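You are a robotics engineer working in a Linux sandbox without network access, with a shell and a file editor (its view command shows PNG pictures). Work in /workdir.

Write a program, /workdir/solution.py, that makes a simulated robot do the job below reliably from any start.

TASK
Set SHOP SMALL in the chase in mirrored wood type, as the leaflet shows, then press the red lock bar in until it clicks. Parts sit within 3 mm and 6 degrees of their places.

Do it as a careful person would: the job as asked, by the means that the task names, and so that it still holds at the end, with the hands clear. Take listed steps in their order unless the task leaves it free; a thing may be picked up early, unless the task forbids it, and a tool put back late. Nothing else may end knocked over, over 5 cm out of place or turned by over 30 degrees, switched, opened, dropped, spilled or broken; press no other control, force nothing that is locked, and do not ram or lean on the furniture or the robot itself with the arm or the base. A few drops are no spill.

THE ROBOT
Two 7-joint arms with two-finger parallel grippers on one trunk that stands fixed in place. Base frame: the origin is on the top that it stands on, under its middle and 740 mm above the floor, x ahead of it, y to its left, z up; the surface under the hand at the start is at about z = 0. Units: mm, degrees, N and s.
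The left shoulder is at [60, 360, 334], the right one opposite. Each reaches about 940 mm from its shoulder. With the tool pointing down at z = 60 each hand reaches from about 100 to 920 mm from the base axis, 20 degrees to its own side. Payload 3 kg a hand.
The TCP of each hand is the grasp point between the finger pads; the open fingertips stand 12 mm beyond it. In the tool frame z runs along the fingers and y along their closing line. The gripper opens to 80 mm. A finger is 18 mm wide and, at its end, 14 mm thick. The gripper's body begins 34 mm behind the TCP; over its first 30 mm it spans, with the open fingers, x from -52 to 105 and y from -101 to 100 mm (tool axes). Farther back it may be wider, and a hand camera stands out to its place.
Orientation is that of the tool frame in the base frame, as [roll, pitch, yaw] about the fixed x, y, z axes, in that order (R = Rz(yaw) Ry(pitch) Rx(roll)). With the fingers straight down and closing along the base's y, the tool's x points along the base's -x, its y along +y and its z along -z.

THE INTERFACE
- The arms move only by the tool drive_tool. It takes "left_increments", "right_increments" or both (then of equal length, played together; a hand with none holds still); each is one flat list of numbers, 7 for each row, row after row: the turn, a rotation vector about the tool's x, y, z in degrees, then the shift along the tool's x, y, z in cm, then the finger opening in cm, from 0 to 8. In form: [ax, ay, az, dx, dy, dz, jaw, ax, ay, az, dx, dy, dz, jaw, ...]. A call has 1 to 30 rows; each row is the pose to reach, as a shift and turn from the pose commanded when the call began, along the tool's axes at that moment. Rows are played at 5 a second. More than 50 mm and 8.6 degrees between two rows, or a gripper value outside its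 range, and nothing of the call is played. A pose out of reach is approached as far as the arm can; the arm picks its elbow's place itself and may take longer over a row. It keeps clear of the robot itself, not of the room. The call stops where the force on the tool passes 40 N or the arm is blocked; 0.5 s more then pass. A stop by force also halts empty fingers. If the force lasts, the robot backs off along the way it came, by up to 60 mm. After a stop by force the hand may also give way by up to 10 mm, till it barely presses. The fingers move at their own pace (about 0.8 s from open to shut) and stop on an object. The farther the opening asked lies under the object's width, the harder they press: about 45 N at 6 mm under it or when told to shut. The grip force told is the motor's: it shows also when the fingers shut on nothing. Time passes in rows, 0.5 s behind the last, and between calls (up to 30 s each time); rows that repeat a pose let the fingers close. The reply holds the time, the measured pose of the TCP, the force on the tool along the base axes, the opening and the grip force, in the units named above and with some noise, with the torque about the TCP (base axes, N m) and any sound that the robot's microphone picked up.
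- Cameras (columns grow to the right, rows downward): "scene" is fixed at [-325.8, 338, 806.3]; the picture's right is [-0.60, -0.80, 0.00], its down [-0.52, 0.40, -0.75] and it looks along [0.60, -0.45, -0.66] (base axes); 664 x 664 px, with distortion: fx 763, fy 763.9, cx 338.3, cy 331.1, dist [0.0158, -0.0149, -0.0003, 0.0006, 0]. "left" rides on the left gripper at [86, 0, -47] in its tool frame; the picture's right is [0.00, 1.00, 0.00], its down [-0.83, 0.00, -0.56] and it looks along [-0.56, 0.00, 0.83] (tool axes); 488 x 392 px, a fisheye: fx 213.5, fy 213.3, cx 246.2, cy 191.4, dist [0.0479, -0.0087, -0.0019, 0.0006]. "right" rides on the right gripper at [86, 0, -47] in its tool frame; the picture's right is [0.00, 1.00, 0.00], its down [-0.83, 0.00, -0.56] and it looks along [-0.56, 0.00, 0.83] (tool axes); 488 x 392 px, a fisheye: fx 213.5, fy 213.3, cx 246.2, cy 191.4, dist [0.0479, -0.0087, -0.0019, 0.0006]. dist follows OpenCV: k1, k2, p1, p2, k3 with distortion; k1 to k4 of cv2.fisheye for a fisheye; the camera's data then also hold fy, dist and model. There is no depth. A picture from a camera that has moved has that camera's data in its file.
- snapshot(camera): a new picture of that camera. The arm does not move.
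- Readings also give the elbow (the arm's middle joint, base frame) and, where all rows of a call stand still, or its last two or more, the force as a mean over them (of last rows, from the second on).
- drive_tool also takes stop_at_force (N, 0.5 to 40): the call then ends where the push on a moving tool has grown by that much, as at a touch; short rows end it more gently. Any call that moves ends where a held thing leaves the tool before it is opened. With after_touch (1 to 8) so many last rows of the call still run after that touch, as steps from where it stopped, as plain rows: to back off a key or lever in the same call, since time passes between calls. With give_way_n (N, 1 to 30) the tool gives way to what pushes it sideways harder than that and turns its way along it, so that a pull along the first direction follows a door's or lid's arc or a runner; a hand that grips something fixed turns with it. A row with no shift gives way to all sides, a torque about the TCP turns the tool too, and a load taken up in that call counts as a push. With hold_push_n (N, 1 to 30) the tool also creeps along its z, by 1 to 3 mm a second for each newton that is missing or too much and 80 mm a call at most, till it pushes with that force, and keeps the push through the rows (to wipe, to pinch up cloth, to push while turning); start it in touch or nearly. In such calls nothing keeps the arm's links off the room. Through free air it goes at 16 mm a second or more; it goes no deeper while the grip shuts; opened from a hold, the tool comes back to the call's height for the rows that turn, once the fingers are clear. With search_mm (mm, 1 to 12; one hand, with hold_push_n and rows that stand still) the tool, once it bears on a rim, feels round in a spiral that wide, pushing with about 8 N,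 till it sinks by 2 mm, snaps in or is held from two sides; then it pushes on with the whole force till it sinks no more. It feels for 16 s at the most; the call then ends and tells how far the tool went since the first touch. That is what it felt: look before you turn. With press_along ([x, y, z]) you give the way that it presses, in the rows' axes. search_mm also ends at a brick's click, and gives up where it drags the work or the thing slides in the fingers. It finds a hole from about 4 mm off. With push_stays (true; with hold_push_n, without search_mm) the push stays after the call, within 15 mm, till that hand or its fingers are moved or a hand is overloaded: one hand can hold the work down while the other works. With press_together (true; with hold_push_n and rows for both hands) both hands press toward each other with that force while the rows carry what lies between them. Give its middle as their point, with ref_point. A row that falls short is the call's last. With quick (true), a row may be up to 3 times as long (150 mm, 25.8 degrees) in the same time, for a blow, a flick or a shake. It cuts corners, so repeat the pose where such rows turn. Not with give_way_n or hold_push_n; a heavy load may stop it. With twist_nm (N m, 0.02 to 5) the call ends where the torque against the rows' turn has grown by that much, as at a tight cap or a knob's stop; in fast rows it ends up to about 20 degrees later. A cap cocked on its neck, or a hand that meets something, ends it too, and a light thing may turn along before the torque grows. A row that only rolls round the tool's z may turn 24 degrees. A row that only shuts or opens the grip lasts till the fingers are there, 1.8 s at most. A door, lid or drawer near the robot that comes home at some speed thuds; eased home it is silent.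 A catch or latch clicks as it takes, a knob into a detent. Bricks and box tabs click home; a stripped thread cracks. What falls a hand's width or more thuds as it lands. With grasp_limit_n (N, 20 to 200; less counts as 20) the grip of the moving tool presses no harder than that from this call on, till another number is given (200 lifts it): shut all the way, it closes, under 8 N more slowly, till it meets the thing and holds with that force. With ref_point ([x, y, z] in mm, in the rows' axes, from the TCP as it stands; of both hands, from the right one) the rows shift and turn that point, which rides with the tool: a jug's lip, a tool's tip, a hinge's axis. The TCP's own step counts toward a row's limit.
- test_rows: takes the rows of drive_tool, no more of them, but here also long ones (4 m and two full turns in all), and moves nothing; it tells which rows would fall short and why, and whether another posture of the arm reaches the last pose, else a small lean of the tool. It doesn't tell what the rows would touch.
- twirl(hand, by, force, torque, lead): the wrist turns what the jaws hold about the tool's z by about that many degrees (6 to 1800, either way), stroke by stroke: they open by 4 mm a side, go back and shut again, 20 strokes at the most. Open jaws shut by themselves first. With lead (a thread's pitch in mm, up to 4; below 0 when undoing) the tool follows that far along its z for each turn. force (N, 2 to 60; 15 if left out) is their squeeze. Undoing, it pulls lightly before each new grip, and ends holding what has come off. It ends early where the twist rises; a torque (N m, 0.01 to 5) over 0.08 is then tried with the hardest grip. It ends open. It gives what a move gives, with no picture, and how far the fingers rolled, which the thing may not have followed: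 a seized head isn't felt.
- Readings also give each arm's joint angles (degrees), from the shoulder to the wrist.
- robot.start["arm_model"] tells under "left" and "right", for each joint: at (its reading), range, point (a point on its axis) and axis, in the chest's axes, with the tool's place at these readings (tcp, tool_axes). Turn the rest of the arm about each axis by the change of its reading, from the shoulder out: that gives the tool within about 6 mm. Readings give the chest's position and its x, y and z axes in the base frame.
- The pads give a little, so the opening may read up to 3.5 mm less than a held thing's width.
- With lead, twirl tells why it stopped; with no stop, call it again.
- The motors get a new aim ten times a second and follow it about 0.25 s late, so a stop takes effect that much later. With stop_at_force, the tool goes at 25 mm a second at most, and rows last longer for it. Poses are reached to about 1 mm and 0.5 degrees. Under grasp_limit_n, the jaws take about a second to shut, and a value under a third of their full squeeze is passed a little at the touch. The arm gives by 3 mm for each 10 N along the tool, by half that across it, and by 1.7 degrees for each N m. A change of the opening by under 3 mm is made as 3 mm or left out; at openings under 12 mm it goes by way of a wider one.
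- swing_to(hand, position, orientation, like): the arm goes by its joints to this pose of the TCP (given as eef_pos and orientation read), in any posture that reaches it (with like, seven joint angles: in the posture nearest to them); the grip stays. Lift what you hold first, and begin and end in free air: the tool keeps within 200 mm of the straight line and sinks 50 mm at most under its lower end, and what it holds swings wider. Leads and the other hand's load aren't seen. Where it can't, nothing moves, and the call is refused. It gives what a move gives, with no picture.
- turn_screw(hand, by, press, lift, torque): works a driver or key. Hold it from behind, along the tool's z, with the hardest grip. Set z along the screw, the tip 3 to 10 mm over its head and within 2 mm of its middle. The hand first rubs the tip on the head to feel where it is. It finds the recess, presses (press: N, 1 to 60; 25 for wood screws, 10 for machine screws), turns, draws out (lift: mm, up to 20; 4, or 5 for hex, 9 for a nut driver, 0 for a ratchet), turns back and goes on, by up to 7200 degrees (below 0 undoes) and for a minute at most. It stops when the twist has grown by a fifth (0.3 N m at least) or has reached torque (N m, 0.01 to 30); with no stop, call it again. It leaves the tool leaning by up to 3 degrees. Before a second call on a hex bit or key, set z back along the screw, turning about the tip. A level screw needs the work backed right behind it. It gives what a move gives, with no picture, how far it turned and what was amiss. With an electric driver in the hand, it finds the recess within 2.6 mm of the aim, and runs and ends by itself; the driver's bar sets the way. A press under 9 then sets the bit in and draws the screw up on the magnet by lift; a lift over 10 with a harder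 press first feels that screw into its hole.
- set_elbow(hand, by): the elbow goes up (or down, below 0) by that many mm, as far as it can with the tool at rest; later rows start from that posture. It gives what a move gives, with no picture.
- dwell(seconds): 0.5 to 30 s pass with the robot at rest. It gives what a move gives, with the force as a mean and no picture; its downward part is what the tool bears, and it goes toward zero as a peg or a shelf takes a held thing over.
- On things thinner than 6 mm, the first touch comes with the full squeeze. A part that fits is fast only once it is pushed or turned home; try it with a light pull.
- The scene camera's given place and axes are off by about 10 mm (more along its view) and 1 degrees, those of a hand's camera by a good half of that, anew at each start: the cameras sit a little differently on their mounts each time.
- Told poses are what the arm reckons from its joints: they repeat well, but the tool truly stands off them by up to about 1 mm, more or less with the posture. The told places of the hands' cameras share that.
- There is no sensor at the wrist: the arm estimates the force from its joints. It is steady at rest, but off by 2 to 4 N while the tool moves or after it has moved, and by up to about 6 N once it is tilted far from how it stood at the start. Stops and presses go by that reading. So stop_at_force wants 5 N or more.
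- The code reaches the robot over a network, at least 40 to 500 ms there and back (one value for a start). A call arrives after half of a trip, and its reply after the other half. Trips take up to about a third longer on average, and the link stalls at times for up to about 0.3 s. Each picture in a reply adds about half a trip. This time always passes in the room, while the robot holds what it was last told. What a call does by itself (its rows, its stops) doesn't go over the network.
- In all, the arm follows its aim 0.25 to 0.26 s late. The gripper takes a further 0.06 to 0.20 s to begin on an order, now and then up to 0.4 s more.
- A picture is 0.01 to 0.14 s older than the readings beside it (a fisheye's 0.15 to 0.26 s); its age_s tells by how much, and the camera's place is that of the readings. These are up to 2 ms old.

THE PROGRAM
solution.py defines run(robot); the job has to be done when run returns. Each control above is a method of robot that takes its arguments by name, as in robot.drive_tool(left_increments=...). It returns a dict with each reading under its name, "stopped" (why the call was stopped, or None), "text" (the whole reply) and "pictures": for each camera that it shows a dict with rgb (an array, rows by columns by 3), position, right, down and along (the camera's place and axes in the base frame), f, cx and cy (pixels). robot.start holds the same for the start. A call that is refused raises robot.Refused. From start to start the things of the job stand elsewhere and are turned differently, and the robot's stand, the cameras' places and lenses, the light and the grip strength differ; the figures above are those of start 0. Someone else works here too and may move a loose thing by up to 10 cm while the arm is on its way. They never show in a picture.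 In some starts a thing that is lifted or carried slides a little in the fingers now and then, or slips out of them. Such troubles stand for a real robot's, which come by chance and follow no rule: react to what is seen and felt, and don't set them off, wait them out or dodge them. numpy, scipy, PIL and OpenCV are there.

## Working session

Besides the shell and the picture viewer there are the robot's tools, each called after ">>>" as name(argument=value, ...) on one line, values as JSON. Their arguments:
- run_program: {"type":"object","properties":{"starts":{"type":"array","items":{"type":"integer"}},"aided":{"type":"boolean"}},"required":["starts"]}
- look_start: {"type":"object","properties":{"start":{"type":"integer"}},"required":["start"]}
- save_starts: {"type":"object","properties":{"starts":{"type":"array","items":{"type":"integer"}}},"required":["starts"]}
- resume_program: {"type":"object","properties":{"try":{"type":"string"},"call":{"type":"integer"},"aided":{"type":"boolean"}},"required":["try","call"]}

Start 0 reads:
t: 0.0
left_eef_pos: [620.1, 28.6, 296.0]
left_orientation: [-180.0, 0.0, -180.0]
left_contact_force: [0.0, 0.0, 0.0]
left_ft_torque: [0.0, 0.0, 0.0]
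left_grip_width: 80.0
left_grip_force: 0.2
left_joint angles: [26.0, 19.6, 5.2, 97.6, -2.0, 62.9, 31.9]
left_elbow: [221.0, 273.0, 604.0]
right_eef_pos: [447.6, -494.3, 347.9]
right_orientation: [-180.0, 0.0, 179.8]
right_contact_force: [0.0, 0.0, 0.0]
right_ft_torque: [0.0, 0.0, 0.0]
right_grip_width: 80.0
right_grip_force: 0.0
right_joint angles: [-19.0, -24.8, -0.1, 141.7, 0.0, 63.1, -18.9]
right_elbow: [6.0, -341.1, 656.1]
chest position: [0.0, 0.2, 334.2]
chest axes: [[1.0, 0.0, 0.0], [0.0, 1.0, 0.0], [0.0, 0.0, 1.0]]
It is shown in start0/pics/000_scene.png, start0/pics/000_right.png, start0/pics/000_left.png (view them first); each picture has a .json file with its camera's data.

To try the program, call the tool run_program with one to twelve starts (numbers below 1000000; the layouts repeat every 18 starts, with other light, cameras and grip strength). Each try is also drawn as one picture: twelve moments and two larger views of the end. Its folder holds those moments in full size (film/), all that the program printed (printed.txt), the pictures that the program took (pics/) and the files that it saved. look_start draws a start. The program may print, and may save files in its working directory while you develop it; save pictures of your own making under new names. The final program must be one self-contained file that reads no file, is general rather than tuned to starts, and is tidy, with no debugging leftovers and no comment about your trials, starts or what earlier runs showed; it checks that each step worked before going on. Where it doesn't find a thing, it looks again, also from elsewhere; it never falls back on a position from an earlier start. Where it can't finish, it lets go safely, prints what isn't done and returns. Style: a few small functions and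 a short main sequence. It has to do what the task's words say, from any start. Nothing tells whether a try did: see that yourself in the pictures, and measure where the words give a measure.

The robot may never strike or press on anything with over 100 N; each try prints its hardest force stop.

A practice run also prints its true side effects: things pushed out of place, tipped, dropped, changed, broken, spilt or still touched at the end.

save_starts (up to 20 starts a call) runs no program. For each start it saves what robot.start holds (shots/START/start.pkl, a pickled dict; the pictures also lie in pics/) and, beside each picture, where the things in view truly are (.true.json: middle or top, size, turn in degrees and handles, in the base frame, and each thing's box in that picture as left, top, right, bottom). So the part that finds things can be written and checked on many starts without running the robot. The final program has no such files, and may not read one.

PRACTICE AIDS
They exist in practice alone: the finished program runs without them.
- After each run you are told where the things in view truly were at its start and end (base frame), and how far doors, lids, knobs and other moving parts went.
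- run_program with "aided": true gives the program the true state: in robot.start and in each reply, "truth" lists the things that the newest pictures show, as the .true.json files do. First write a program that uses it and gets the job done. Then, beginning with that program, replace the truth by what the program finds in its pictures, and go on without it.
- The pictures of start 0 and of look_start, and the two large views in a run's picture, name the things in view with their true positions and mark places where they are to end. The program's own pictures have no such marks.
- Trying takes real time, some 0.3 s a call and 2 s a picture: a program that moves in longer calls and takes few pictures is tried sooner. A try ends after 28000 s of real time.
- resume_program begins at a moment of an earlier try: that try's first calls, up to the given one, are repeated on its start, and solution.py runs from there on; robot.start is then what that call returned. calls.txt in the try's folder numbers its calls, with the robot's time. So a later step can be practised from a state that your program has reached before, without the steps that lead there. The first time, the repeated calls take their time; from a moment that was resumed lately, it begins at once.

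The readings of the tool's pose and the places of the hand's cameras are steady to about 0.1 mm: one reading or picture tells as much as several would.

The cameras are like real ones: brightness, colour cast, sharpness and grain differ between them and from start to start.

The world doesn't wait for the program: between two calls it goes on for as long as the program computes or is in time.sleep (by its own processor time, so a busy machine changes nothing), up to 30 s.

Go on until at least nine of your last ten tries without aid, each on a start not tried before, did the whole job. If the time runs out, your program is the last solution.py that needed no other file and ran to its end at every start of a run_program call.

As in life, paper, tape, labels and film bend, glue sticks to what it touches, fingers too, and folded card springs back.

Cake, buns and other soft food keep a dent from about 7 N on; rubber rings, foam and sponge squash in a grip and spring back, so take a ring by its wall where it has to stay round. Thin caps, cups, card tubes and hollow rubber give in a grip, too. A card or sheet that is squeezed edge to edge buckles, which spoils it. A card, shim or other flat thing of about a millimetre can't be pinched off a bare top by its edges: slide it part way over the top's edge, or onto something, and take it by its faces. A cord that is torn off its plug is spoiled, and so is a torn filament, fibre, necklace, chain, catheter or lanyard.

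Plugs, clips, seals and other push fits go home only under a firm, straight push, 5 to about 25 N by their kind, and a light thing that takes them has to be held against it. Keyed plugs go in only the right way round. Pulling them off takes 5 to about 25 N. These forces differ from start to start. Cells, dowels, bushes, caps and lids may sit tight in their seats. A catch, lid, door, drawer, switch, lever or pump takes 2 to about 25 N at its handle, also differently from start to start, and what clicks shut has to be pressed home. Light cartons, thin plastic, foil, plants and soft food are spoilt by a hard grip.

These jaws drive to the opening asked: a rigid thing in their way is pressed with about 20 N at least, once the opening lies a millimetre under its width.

```bash
cd /workdir; ls -laR . | head -50; nproc; free -g; python3 -c "import cv2, scipy, numpy; print(cv2.__version__, scipy.__version__, numpy.__version__)"; cat start0/pics/*.json
```

```text
.:
total 16
drwxr-xr-x  4 agent agent 4096 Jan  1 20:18 .
drwxr-xr-x 22 root  root  4096 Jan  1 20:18 ..
drwxr-xr-x  2 agent agent 4096 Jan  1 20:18 pics
drwxr-xr-x  3 agent agent 4096 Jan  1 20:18 start0

./pics:
total 8
drwxr-xr-x 2 agent agent 4096 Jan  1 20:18 .
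drwxr-xr-x 4 agent agent 4096 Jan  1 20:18 ..

./start0:
total 12
drwxr-xr-x 3 agent agent 4096 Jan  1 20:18 .
drwxr-xr-x 4 agent agent 4096 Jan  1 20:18 ..
drwxr-xr-x 2 agent agent 4096 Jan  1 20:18 pics

./start0/pics:
total 1184
drwxr-xr-x 2 agent agent   4096 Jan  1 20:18 .
drwxr-xr-x 3 agent agent   4096 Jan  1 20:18 ..
-rw-r--r-- 1 agent agent    268 Jan  1  1970 000_left.json
-rw-r--r-- 1 agent agent 255492 Jan  1  1970 000_left.png
-rw-r--r-- 1 agent agent    270 Jan  1  1970 000_right.json
-rw-r--r-- 1 agent agent 274868 Jan  1  1970 000_right.png
-rw-r--r-- 1 agent agent    276 Jan  1  1970 000_scene.json
-rw-r--r-- 1 agent agent 652455 Jan  1  1970 000_scene.png
2
               total        used        free      shared  buff/cache   available
Mem:               3           0           3           0           0           3
Swap:              0           0           0
4.12.0 1.16.1 2.3.5
{"position": [534.1, 28.0, 343.3], "right": [-0.0008, 1.0, 0.0003], "down": [0.8262, 0.0005, 0.5633], "along": [0.5633, 0.0007, -0.8262], "f": 213.5, "cx": 246.2, "cy": 191.4, "fy": 213.3, "dist": [0.0479, -0.0087, -0.0019, 0.0006], "model": "fisheye", "age_s": 0.162}{"position": [361.4, -493.1, 395.2], "right": [0.0021, 1.0, 0.0009], "down": [0.8265, -0.0022, 0.5629], "along": [0.5629, -0.0005, -0.8265], "f": 213.5, "cx": 246.2, "cy": 191.4, "fy": 213.3, "dist": [0.0479, -0.0087, -0.0019, 0.0006], "model": "fisheye", "age_s": 0.25}{"position": [-325.8, 338.0, 806.3], "right": [-0.6045, -0.7966, 0.0], "down": [-0.5247, 0.3982, -0.7524], "along": [0.5994, -0.4548, -0.6587], "f": 763.0, "cx": 338.3, "cy": 331.1, "fy": 763.9, "dist": [0.0158, -0.0149, -0.0003, 0.0006, 0], "model": "radial", "age_s": 0.047}
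```

View /workdir/start0/pics/000_scene.png

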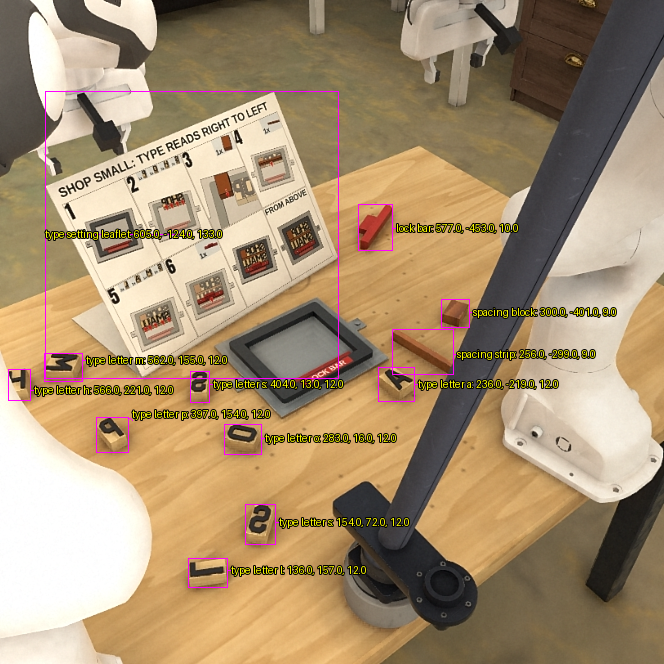

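View /workdir/start0/pics/000_left.png

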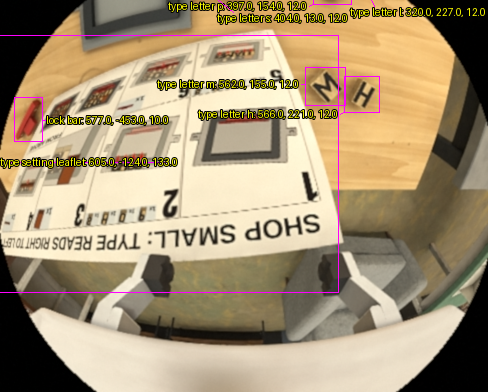

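View /workdir/start0/pics/000_right.png

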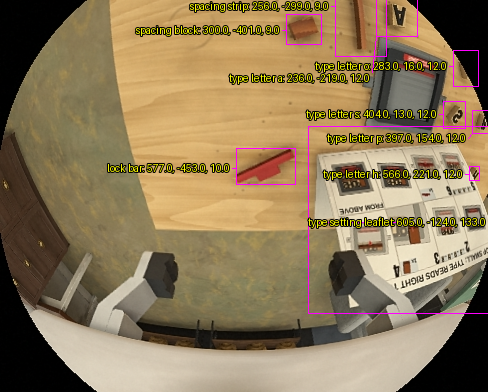

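>>> save_starts(starts=[0,1,2,3,4,5,6,7,8,9,10,11,12,13,14,15,16,17])

```text
shots/0: start.pkl, pics/000_scene.true.json, pics/000_right.true.json, pics/000_left.true.json
shots/1: start.pkl, pics/000_scene.true.json, pics/000_right.true.json, pics/000_left.true.json
shots/2: start.pkl, pics/000_scene.true.json, pics/000_right.true.json, pics/000_left.true.json
shots/3: start.pkl, pics/000_scene.true.json, pics/000_right.true.json, pics/000_left.true.json
shots/4: start.pkl, pics/000_scene.true.json, pics/000_right.true.json, pics/000_left.true.json
shots/5: start.pkl, pics/000_scene.true.json, pics/000_right.true.json, pics/000_left.true.json
shots/6: start.pkl, pics/000_scene.true.json, pics/000_right.true.json, pics/000_left.true.json
shots/7: start.pkl, pics/000_scene.true.json, pics/000_right.true.json, pics/000_left.true.json
shots/8: start.pkl, pics/000_scene.true.json, pics/000_right.true.json, pics/000_left.true.json
shots/9: start.pkl, pics/000_scene.true.json, pics/000_right.true.json, pics/000_left.true.json
shots/10: start.pkl, pics/000_scene.true.json, pics/000_right.true.json, pics/000_left.true.json
shots/11: start.pkl, pics/000_scene.true.json, pics/000_right.true.json, pics/000_left.true.json
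shots/12: start.pkl, pics/000_scene.true.json, pics/000_right.true.json, pics/000_left.true.json
shots/13: start.pkl, pics/000_scene.true.json, pics/000_right.true.json, pics/000_left.true.json
shots/14: start.pkl, pics/000_scene.true.json, pics/000_right.true.json, pics/000_left.true.json
shots/15: start.pkl, pics/000_scene.true.json, pics/000_right.true.json, pics/000_left.true.json
shots/16: start.pkl, pics/000_scene.true.json, pics/000_right.true.json, pics/000_left.true.json
shots/17: start.pkl, pics/000_scene.true.json, pics/000_right.true.json, pics/000_left.true.json
```

>>> look_start(start=1)

```text
t: 0.0
left_eef_pos: [539.8, 146.9, 297.4]
left_orientation: [-180.0, -0.2, 179.9]
left_contact_force: [0.0, 0.0, 0.0]
left_ft_torque: [0.0, 0.0, 0.0]
left_grip_width: 80.0
left_grip_force: 0.0
left_joint angles: [17.5, -1.6, 6.4, 125.8, 0.3, 56.0, 23.6]
left_elbow: [126.8, 328.8, 651.9]
right_eef_pos: [495.9, -259.9, 258.0]
right_orientation: [180.0, 0.0, -180.0]
right_contact_force: [0.0, 0.0, 0.0]
right_ft_torque: [0.0, 0.0, 0.0]
right_grip_width: 80.0
right_grip_force: 0.0
right_joint angles: [3.2, -11.6, 9.7, 143.3, 2.6, 48.2, 10.9]
right_elbow: [75.0, -345.0, 660.0]
chest position: [-0.1, 0.0, 333.8]
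chest axes: [[1.0, 0.0, 0.0], [0.0, 1.0, 0.0], [0.0, 0.0, 1.0]]
pictures: runs/002_start1/pics/000_scene.png, runs/002_start1/pics/000_right.png, runs/002_start1/pics/000_left.png
```

```bash
cd /workdir; ls -R shots/0 runs; python3 -c "
import json
d=json.load(open('shots/0/pics/000_scene.true.json'))
print(json.dumps(d,indent=None)[:6000])
import pickle
s=pickle.load(open('shots/0/start.pkl','rb'))
for k,v in s.items():
    if k=='pictures':
        for c,p in v.items(): print(c,{kk:(vv if kk!='rgb' else vv.shape) for kk,vv in p.items()})
    else: print(k,v)
"
```

```text
runs:
002_start1

runs/002_start1:
pics

runs/002_start1/pics:
000_left.json
000_left.png
000_right.json
000_right.png
000_scene.json
000_scene.png

shots/0:
pics
start.pkl

shots/0/pics:
000_left.json
000_left.png
000_left.true.json
000_right.json
000_right.png
000_right.true.json
000_scene.json
000_scene.png
000_scene.true.json
{"time_s": 0.0, "things": [{"name": "type letter s", "centre": [154.0, 72.0, 12.0], "size": [24.0, 42.0, 23.0], "yaw": -139.0, "tilt": 0, "foot_top_z": [0.0, 23.0], "box": [245, 504, 275, 544]}, {"name": "type letter h", "centre": [566.0, 221.0, 12.0], "size": [28.0, 42.0, 23.0], "yaw": -111.0, "tilt": 0, "foot_top_z": [0.0, 23.0], "box": [8, 369, 30, 400]}, {"name": "type letter o", "centre": [283.0, 16.0, 12.0], "size": [26.0, 42.0, 23.0], "yaw": -52.0, "tilt": 0, "foot_top_z": [0.0, 23.0], "box": [224, 424, 261, 454]}, {"name": "type letter p", "centre": [397.0, 154.0, 12.0], "size": [22.0, 42.0, 23.0], "yaw": -87.0, "tilt": 0, "foot_top_z": [0.0, 23.0], "box": [96, 417, 128, 452]}, {"name": "type letter s", "centre": [404.0, 13.0, 12.0], "size": [24.0, 42.0, 23.0], "yaw": 56.0, "tilt": 0, "foot_top_z": [0.0, 23.0], "box": [190, 371, 209, 402]}, {"name": "type letter m",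 "centre": [562.0, 155.0, 12.0], "size": [35.0, 42.0, 23.0], "yaw": 139.0, "tilt": 0, "foot_top_z": [0.0, 23.0], "box": [44, 353, 82, 381]}, {"name": "type letter a", "centre": [236.0, -219.0, 12.0], "size": [31.0, 42.0, 23.0], "yaw": -84.0, "tilt": 0, "foot_top_z": [0.0, 23.0], "box": [378, 367, 414, 401]}, {"name": "type letter l", "centre": [136.0, 157.0, 12.0], "size": [20.0, 42.0, 23.0], "yaw": 152.0, "tilt": 0, "foot_top_z": [0.0, 23.0], "box": [188, 558, 227, 587]}, {"name": "type letter l", "centre": [320.0, 227.0, 12.0], "size": [20.0, 42.0, 23.0], "yaw": -82.0, "tilt": 0, "foot_top_z": [0.0, 23.0]}, {"name": "spacing block", "centre": [300.0, -401.0, 9.0], "size": [30.0, 42.0, 18.0], "yaw": -155.0, "tilt": 0, "foot_top_z": [0.0, 18.0], "box": [441, 299, 469, 327]}, {"name": "spacing strip", "centre": [256.0, -299.0, 9.0], "size": [130.0, 10.0, 18.0], "yaw": -171.0, "tilt": 0, "foot_top_z": [0.0, 18.0], "box": [392, 329, 453, 374]}, {"name": "lock bar", "centre": [577.0, -453.0, 10.0], "size": [130.0, 20.0, 36.0], "yaw": 119.0, "tilt": 90, "foot_top_z": [0.0, 20.0], "box": [358, 204, 392, 250]}, {"name": "type setting leaflet", "centre": [605.0, -124.0, 133.0], "size": [420.0, 193.0, 265.0], "yaw": -81.0, "tilt": 0, "foot_top_z": [0.0, 265.0], "box": [45, 91, 338, 378]}]}
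stopped None
text t: 0.0
left_eef_pos: [620.1, 28.6, 296.0]
left_orientation: [-180.0, 0.0, -180.0]
left_contact_force: [0.0, 0.0, 0.0]
left_ft_torque: [0.0, 0.0, 0.0]
left_grip_width: 80.0
left_grip_force: 0.2
left_joint angles: [26.0, 19.6, 5.2, 97.6, -2.0, 62.9, 31.9]
left_elbow: [221.0, 273.0, 604.0]
right_eef_pos: [447.6, -494.3, 347.9]
right_orientation: [-180.0, 0.0, 179.8]
right_contact_force: [0.0, 0.0, 0.0]
right_ft_torque: [0.0, 0.0, 0.0]
right_grip_width: 80.0
right_grip_force: 0.0
right_joint angles: [-19.0, -24.8, -0.1, 141.7, 0.0, 63.1, -18.9]
right_elbow: [6.0, -341.1, 656.1]
chest position: [0.0, 0.2, 334.2]
chest axes: [[1.0, 0.0, 0.0], [0.0, 1.0, 0.0], [0.0, 0.0, 1.0]]
t 0.0
left_eef_pos [620.1, 28.6, 296.0]
left_orientation [-180.0, 0.0, -180.0]
left_contact_force [0.0, 0.0, 0.0]
left_ft_torque [0.0, 0.0, 0.0]
left_grip_width 80.0
left_grip_force 0.2
left_joint angles [26.0, 19.6, 5.2, 97.6, -2.0, 62.9, 31.9]
left_elbow [221.0, 273.0, 604.0]
right_eef_pos [447.6, -494.3, 347.9]
right_orientation [-180.0, 0.0, 179.8]
right_contact_force [0.0, 0.0, 0.0]
right_ft_torque [0.0, 0.0, 0.0]
right_grip_width 80.0
right_grip_force 0.0
right_joint angles [-19.0, -24.8, -0.1, 141.7, 0.0, 63.1, -18.9]
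right_elbow [6.0, -341.1, 656.1]
chest position [0.0, 0.2, 334.2]
chest axes [[1.0, 0.0, 0.0], [0.0, 1.0, 0.0], [0.0, 0.0, 1.0]]
scene {'position': array([-325.8,  338. ,  806.3]), 'right': array([-0.6045, -0.7966,  0.    ]), 'down': array([-0.5247,  0.3982, -0.7524]), 'along': array([ 0.5994, -0.4548, -0.6587]), 'f': 763.0, 'cx': 338.3, 'cy': 331.1, 'fy': 763.9, 'dist': array([ 0.0158, -0.0149, -0.0003,  0.0006,  0.    ]), 'model': 'radial', 'age_s': 0.047, 'rgb': (664, 664, 3)}
right {'position': array([ 361.4, -493.1,  395.2]), 'right': array([2.1e-03, 1.0e+00, 9.0e-04]), 'down': array([ 0.8265, -0.0022,  0.5629]), 'along': array([ 5.629e-01, -5.000e-04, -8.265e-01]), 'f': 213.5, 'cx': 246.2, 'cy': 191.4, 'fy': 213.3, 'dist': array([ 0.0479, -0.0087, -0.0019,  0.0006]), 'model': 'fisheye', 'age_s': 0.25, 'rgb': (392, 488, 3)}
left {'position': array([534.1,  28. , 343.3]), 'right': array([-8.e-04,  1.e+00,  3.e-04]), 'down': array([8.262e-01, 5.000e-04, 5.633e-01]), 'along': array([ 5.633e-01,  7.000e-04, -8.262e-01]), 'f': 213.5, 'cx': 246.2, 'cy': 191.4, 'fy': 213.3, 'dist': array([ 0.0479, -0.0087, -0.0019,  0.0006]), 'model': 'fisheye', 'age_s': 0.162, 'rgb': (392, 488, 3)}
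arm_model {'left': {'at': [26.01, 19.59, 5.24, 97.56, -1.99, 62.93, 31.86], 'range': [[-164.0, 164.0], [-99.0, 99.0], [-164.0, 164.0], [6.0, 174.0], [-164.0, 164.0], [-33.0, 179.0], [-209.0, 119.0]], 'point': [[60.0, 360.0, 0.0], [60.0, 360.0, 0.0], [155.2, 313.5, 297.7], [221.5, 272.8, 270.2], [545.3, 75.0, 168.9], [545.3, 75.0, 168.9], [620.1, 28.5, 61.9]], 'axis': [[0.0, 0.0, -1.0], [0.4386, 0.8987, 0.0], [-0.3014, 0.1471, -0.9421], [0.5141, 0.8572, -0.0306], [-0.7564, 0.4699, 0.455], [0.5278, 0.8494, 0.0003], [-0.0002, -0.0002, 1.0]], 'slides': [False, False, False, False, False, False, False], 'tcp': [620.1, 28.6, -38.1], 'tool_axes': [[-1.0, 0.0, -0.0002], [0.0, 1.0, 0.0002], [0.0002, 0.0002, -1.0]]}, 'right': {'at': [-19.01, -24.76, -0.1, 141.72, -0.02, 63.05, -18.92], 'range': [[-164.0, 164.0], [-99.0, 99.0], [-164.0, 164.0], [6.0, 174.0], [-164.0, 164.0], [-33.0, 179.0], [-209.0, 119.0]], 'point': [[60.0, -360.0, 0.0], [60.0, -360.0, 0.0], [-65.1, -316.9, 287.0], [5.7, -341.4, 321.5], [364.5, -465.6, 220.9], [364.5, -465.6, 220.9], [447.6, -494.3, 113.9]], 'axis': [[0.0, 0.0, 1.0], [0.3258, 0.9455, 0.0], [-0.3959, 0.1364, 0.9081], [0.3272, 0.9449, 0.0007], [0.8423, -0.2913, -0.4535], [0.3271, 0.945, 0.0005], [-0.0001, 0.0005, -1.0]], 'slides': [False, False, False, False, False, False, False], 'tcp': [447.6, -494.3, 13.9], 'tool_axes': [[-1.0, 0.003, 0.0001], [0.003, 1.0, 0.0005], [-0.0001, 0.0005, -1.0]]}}
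```

View /workdir/runs/002_start1/pics/000_scene.png

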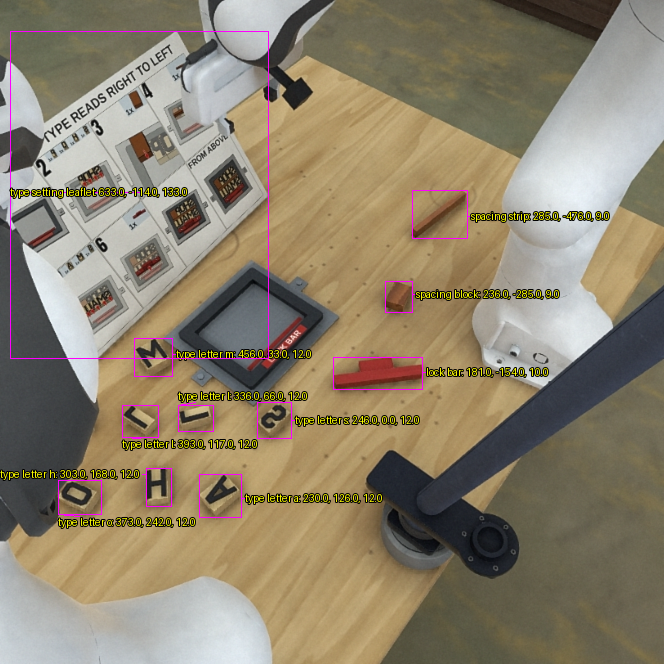

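```bash
cd /workdir; python3 -c "
import json,pickle
for s in range(18):
    seen={}
    for c in ['scene','left','right']:
        d=json.load(open(f'shots/{s}/pics/000_{c}.true.json'))
        for t in d['things']:
            seen[(t['name'],tuple(t['centre']))]=t
    st=pickle.load(open(f'shots/{s}/start.pkl','rb'))
    print('---',s,len(seen),st['left_eef_pos'],st['right_eef_pos'],st['pictures']['scene']['position'],st['chest position'])
    print('; '.join(f\"{k[0].replace('type letter ','')} {k[1][0]:.0f},{k[1][1]:.0f} y{t['yaw']:.0f}\"+(f\" t{t['tilt']}\" if t['tilt'] else '') for k,t in sorted(seen.items())))
"
python3 -c "
from PIL import Image
for g in range(2):
    im=Image.new('RGB',(664*3,664*3))
    for i in range(9):
        im.paste(Image.open(f'/workdir/shots/{g*9+i}/pics/000_scene.png'),(664*(i%3),664*(i//3)))
    im.save(f'/tmp/m{g}.png')
"
```

```text
--- 0 13 [620.1, 28.6, 296.0] [447.6, -494.3, 347.9] [-325.8  338.   806.3] [0.0, 0.2, 334.2]
lock bar 577,-453 y119 t90; spacing block 300,-401 y-155; spacing strip 256,-299 y-171; a 236,-219 y-84; h 566,221 y-111; l 136,157 y152; l 320,227 y-82; m 562,155 y139; o 283,16 y-52; p 397,154 y-87; s 154,72 y-139; s 404,13 y56; type setting leaflet 605,-124 y-81
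--- 1 13 [539.8, 146.9, 297.4] [495.9, -259.9, 258.0] [-85.4 282.  854.4] [-0.1, 0.0, 333.8]
lock bar 181,-154 y46 t90; spacing block 236,-285 y15; spacing strip 285,-476 y-98; a 230,126 y-9; h 303,168 y-132; l 336,66 y145; l 393,117 y95; m 456,33 y-105; o 373,242 y105; p 460,165 y60; s 246,0 y-5; s 596,150 y-56; type setting leaflet 633,-114 y-86
--- 2 11 [638.5, 264.3, 283.8] [586.9, -281.7, 249.5] [ 57.1 663.7 687.1] [-0.2, 0.1, 334.0]
spacing block 478,-252 y-154; a 509,11 y171; h 161,194 y102; l 225,109 y-141; l 416,59 y177; m 468,137 y-161; o 213,325 y37; p 233,30 y144; s 427,234 y167; s 489,232 y-3; type setting leaflet 650,-51 y-91
--- 3 13 [490.7, 269.2, 260.3] [562.0, -96.5, 289.3] [ -88.8  -95.  1023.7] [0.1, 0.0, 334.0]
lock bar 167,-191 y-50 t90; spacing block 478,-306 y-125; spacing strip 395,-265 y-84; a 197,-70 y30; h 426,333 y-21; l 259,245 y-173; l 343,157 y-178; m 424,228 y159; o 233,119 y73; p 398,412 y-52; s 280,316 y-180; s 514,273 y50; type setting leaflet 615,-8 y-89
--- 4 13 [574.0, 239.3, 290.8] [516.7, -144.3, 281.4] [  59.7   18.4 1082.1] [-0.1, -0.0, 334.0]
lock bar 439,-285 y105 t90; spacing block 247,-439 y4; spacing strip 192,-203 y-98; a 252,331 y140; h 386,73 y58; l 243,133 y-87; l 379,362 y-152; m 210,62 y-25; o 211,-34 y163; p 440,185 y-140; s 88,73 y98; s 314,244 y87; type setting leaflet 596,-9 y-91
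--- 5 13 [555.6, 377.8, 259.0] [600.8, -84.1, 261.4] [ 70.4 786.4 795.7] [-0.1, 0.2, 333.8]
lock bar 332,-166 y102 t90; spacing block 562,-235 y-78; spacing strip 447,-170 y40; a 239,132 y-10; h 214,299 y157; l 272,38 y0; l 292,124 y165; m 466,146 y-22; o 326,296 y122; p 195,14 y121; s 297,439 y-145; s 374,369 y-33; type setting leaflet 648,55 y-91
--- 6 13 [489.0, 217.0, 294.9] [616.3, -291.2, 334.1] [  53.2   68.2 1099.6] [0.0, 0.2, 334.1]
lock bar 83,-219 y-69 t90; spacing block 285,-234 y109; spacing strip 333,-342 y-83; a 121,-66 y129; h 296,286 y75; l 189,367 y-23; l 376,414 y111; m 270,79 y-4; o 364,109 y53; p 172,70 y171; s 103,232 y-149; s 172,192 y61; type setting leaflet 591,-35 y-90
--- 7 12 [472.6, 340.8, 303.6] [535.4, -163.3, 274.7] [ -1.7 670.6 778.9] [0.1, -0.0, 334.0]
lock bar 207,-94 y95 t90; spacing block 474,-342 y-126; spacing strip 421,-236 y-106; a 184,263 y134; h 279,340 y-67; l 340,232 y9; l 530,373 y-3; m 584,316 y52; o 461,220 y-104; s 421,323 y109; s 491,11 y-161; type setting leaflet 646,21 y-87
--- 8 13 [524.1, 243.7, 246.4] [584.5, -293.0, 265.0] [  48.7  178.9 1037.1] [0.0, -0.1, 333.8]
lock bar 270,-266 y-121 t95; spacing block 467,-225 y110; spacing strip 197,-436 y110; a 168,-60 y-125; h 307,204 y6; l 417,212 y-84; l 445,-48 y150; m 99,77 y32; o 112,207 y156; p 466,298 y-161; s 205,75 y105; s 318,36 y87; type setting leaflet 582,37 y-90
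--- 9 13 [466.3, 483.9, 284.9] [567.8, -91.0, 271.7] [  72.5  113.3 1036.7] [-0.1, -0.2, 334.0]
lock bar 191,-183 y-116 t90; spacing block 278,-236 y2; spacing strip 432,-143 y89; a 294,366 y157; h 342,140 y-112; l 260,92 y46; l 381,333 y109; m 571,209 y-103; o 192,315 y133; p 420,183 y133; s 138,78 y-16; s 223,225 y41; type setting leaflet 601,-48 y-89
--- 10 11 [572.7, 249.2, 312.5] [611.4, -247.9, 268.9] [  53.9 -696.2  623.7] [0.1, 0.2, 334.0]
lock bar 278,24 y90 t84; spacing block 408,-164 y94; spacing strip 390,-275 y138; a 185,-41 y155; h 458,127 y35; m 461,380 y101; o 226,234 y71; p 507,-114 y-172; s 250,-78 y66; s 350,199 y-142; type setting leaflet 645,-1 y-90
--- 11 13 [642.7, 23.6, 262.3] [446.9, -339.6, 243.8] [-570.7   26.2  605.1] [0.0, -0.1, 333.9]
lock bar 305,-471 y-126 t90; spacing block 428,-173 y9; spacing strip 244,-332 y-43; a 132,15 y-7; h -79,-186 y173; l 20,191 y-130; l 118,-73 y142; m 24,-96 y36; o 312,-36 y-47; p 166,158 y63; s 111,-208 y-126; s 224,-21 y30; type setting leaflet 452,28 y-45
--- 12 12 [524.5, 462.4, 269.7] [688.4, -117.3, 300.4] [  51.3 -869.   394.7] [-0.1, 0.0, 334.1]
lock bar 218,-208 y60 t90; spacing block 241,-354 y-92; spacing strip 433,-340 y-128; a 256,149 y-63; h 180,179 y90; l 250,-41 y176; m 412,434 y172; o 319,271 y-144; p 464,336 y162; s 313,362 y98; s 503,-43 y-176; type setting leaflet 637,12 y-87
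--- 13 13 [638.5, 139.3, 328.0] [428.8, -345.9, 343.7] [  78.7  125.  1037.6] [-0.2, -0.0, 334.1]
lock bar 229,-348 y5 t90; spacing block 281,-285 y117; spacing strip 407,-355 y166; a 137,-30 y-112; h 341,207 y-8; l 270,152 y50; l 465,151 y-14; m 160,-174 y6; o 447,-70 y-75; p 279,60 y-118; s 353,89 y123; s 507,324 y-79; type setting leaflet 589,-100 y-90
--- 14 10 [501.6, 322.6, 285.5] [590.8, -179.4, 341.9] [ 55.4 645.9 677.9] [-0.1, -0.1, 333.9]
lock bar 234,-305 y10 t90; spacing block 411,-197 y121; a 411,89 y16; h 209,-15 y10; l 397,354 y-22; m 411,174 y135; p 341,134 y-172; s 269,357 y-157; s 316,242 y-97; type setting leaflet 595,-27 y-90
--- 15 12 [555.9, -64.4, 327.3] [429.0, -516.7, 347.8] [-123.1  356.   848.5] [-0.1, 0.1, 334.1]
lock bar 151,-482 y8 t90; spacing block 239,-278 y23; spacing strip 374,-392 y168; a 177,-248 y-75; h 313,45 y9; l 153,-50 y39; l 216,-17 y119; m 175,-139 y-178; o 181,104 y-44; p 395,-315 y163; s 187,204 y-117; type setting leaflet 583,-168 y-91
--- 16 12 [561.7, 367.6, 271.0] [651.6, -77.3, 260.4] [ 17.6 776.4 718.5] [-0.1, 0.0, 334.0]
lock bar 219,-205 y4 t90; spacing block 432,-209 y-167; spacing strip 325,-65 y-7; a 491,424 y151; h 389,517 y-167; l 257,154 y-81; m 464,-38 y69; o 325,425 y-132; p 251,-117 y143; s 240,272 y129; s 433,258 y-96; type setting leaflet 653,105 y-89
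--- 17 10 [589.8, 288.3, 258.7] [503.1, -272.0, 298.0] [ 58.1 782.  338.3] [-0.1, -0.0, 334.1]
spacing block 407,-344 y79; spacing strip 282,-316 y-173; a 371,185 y120; l 198,-120 y20; l 309,332 y-54; m 520,248 y124; p 506,314 y-57; s 199,15 y-167; s 426,-185 y8; type setting leaflet 595,-13 y-89
```

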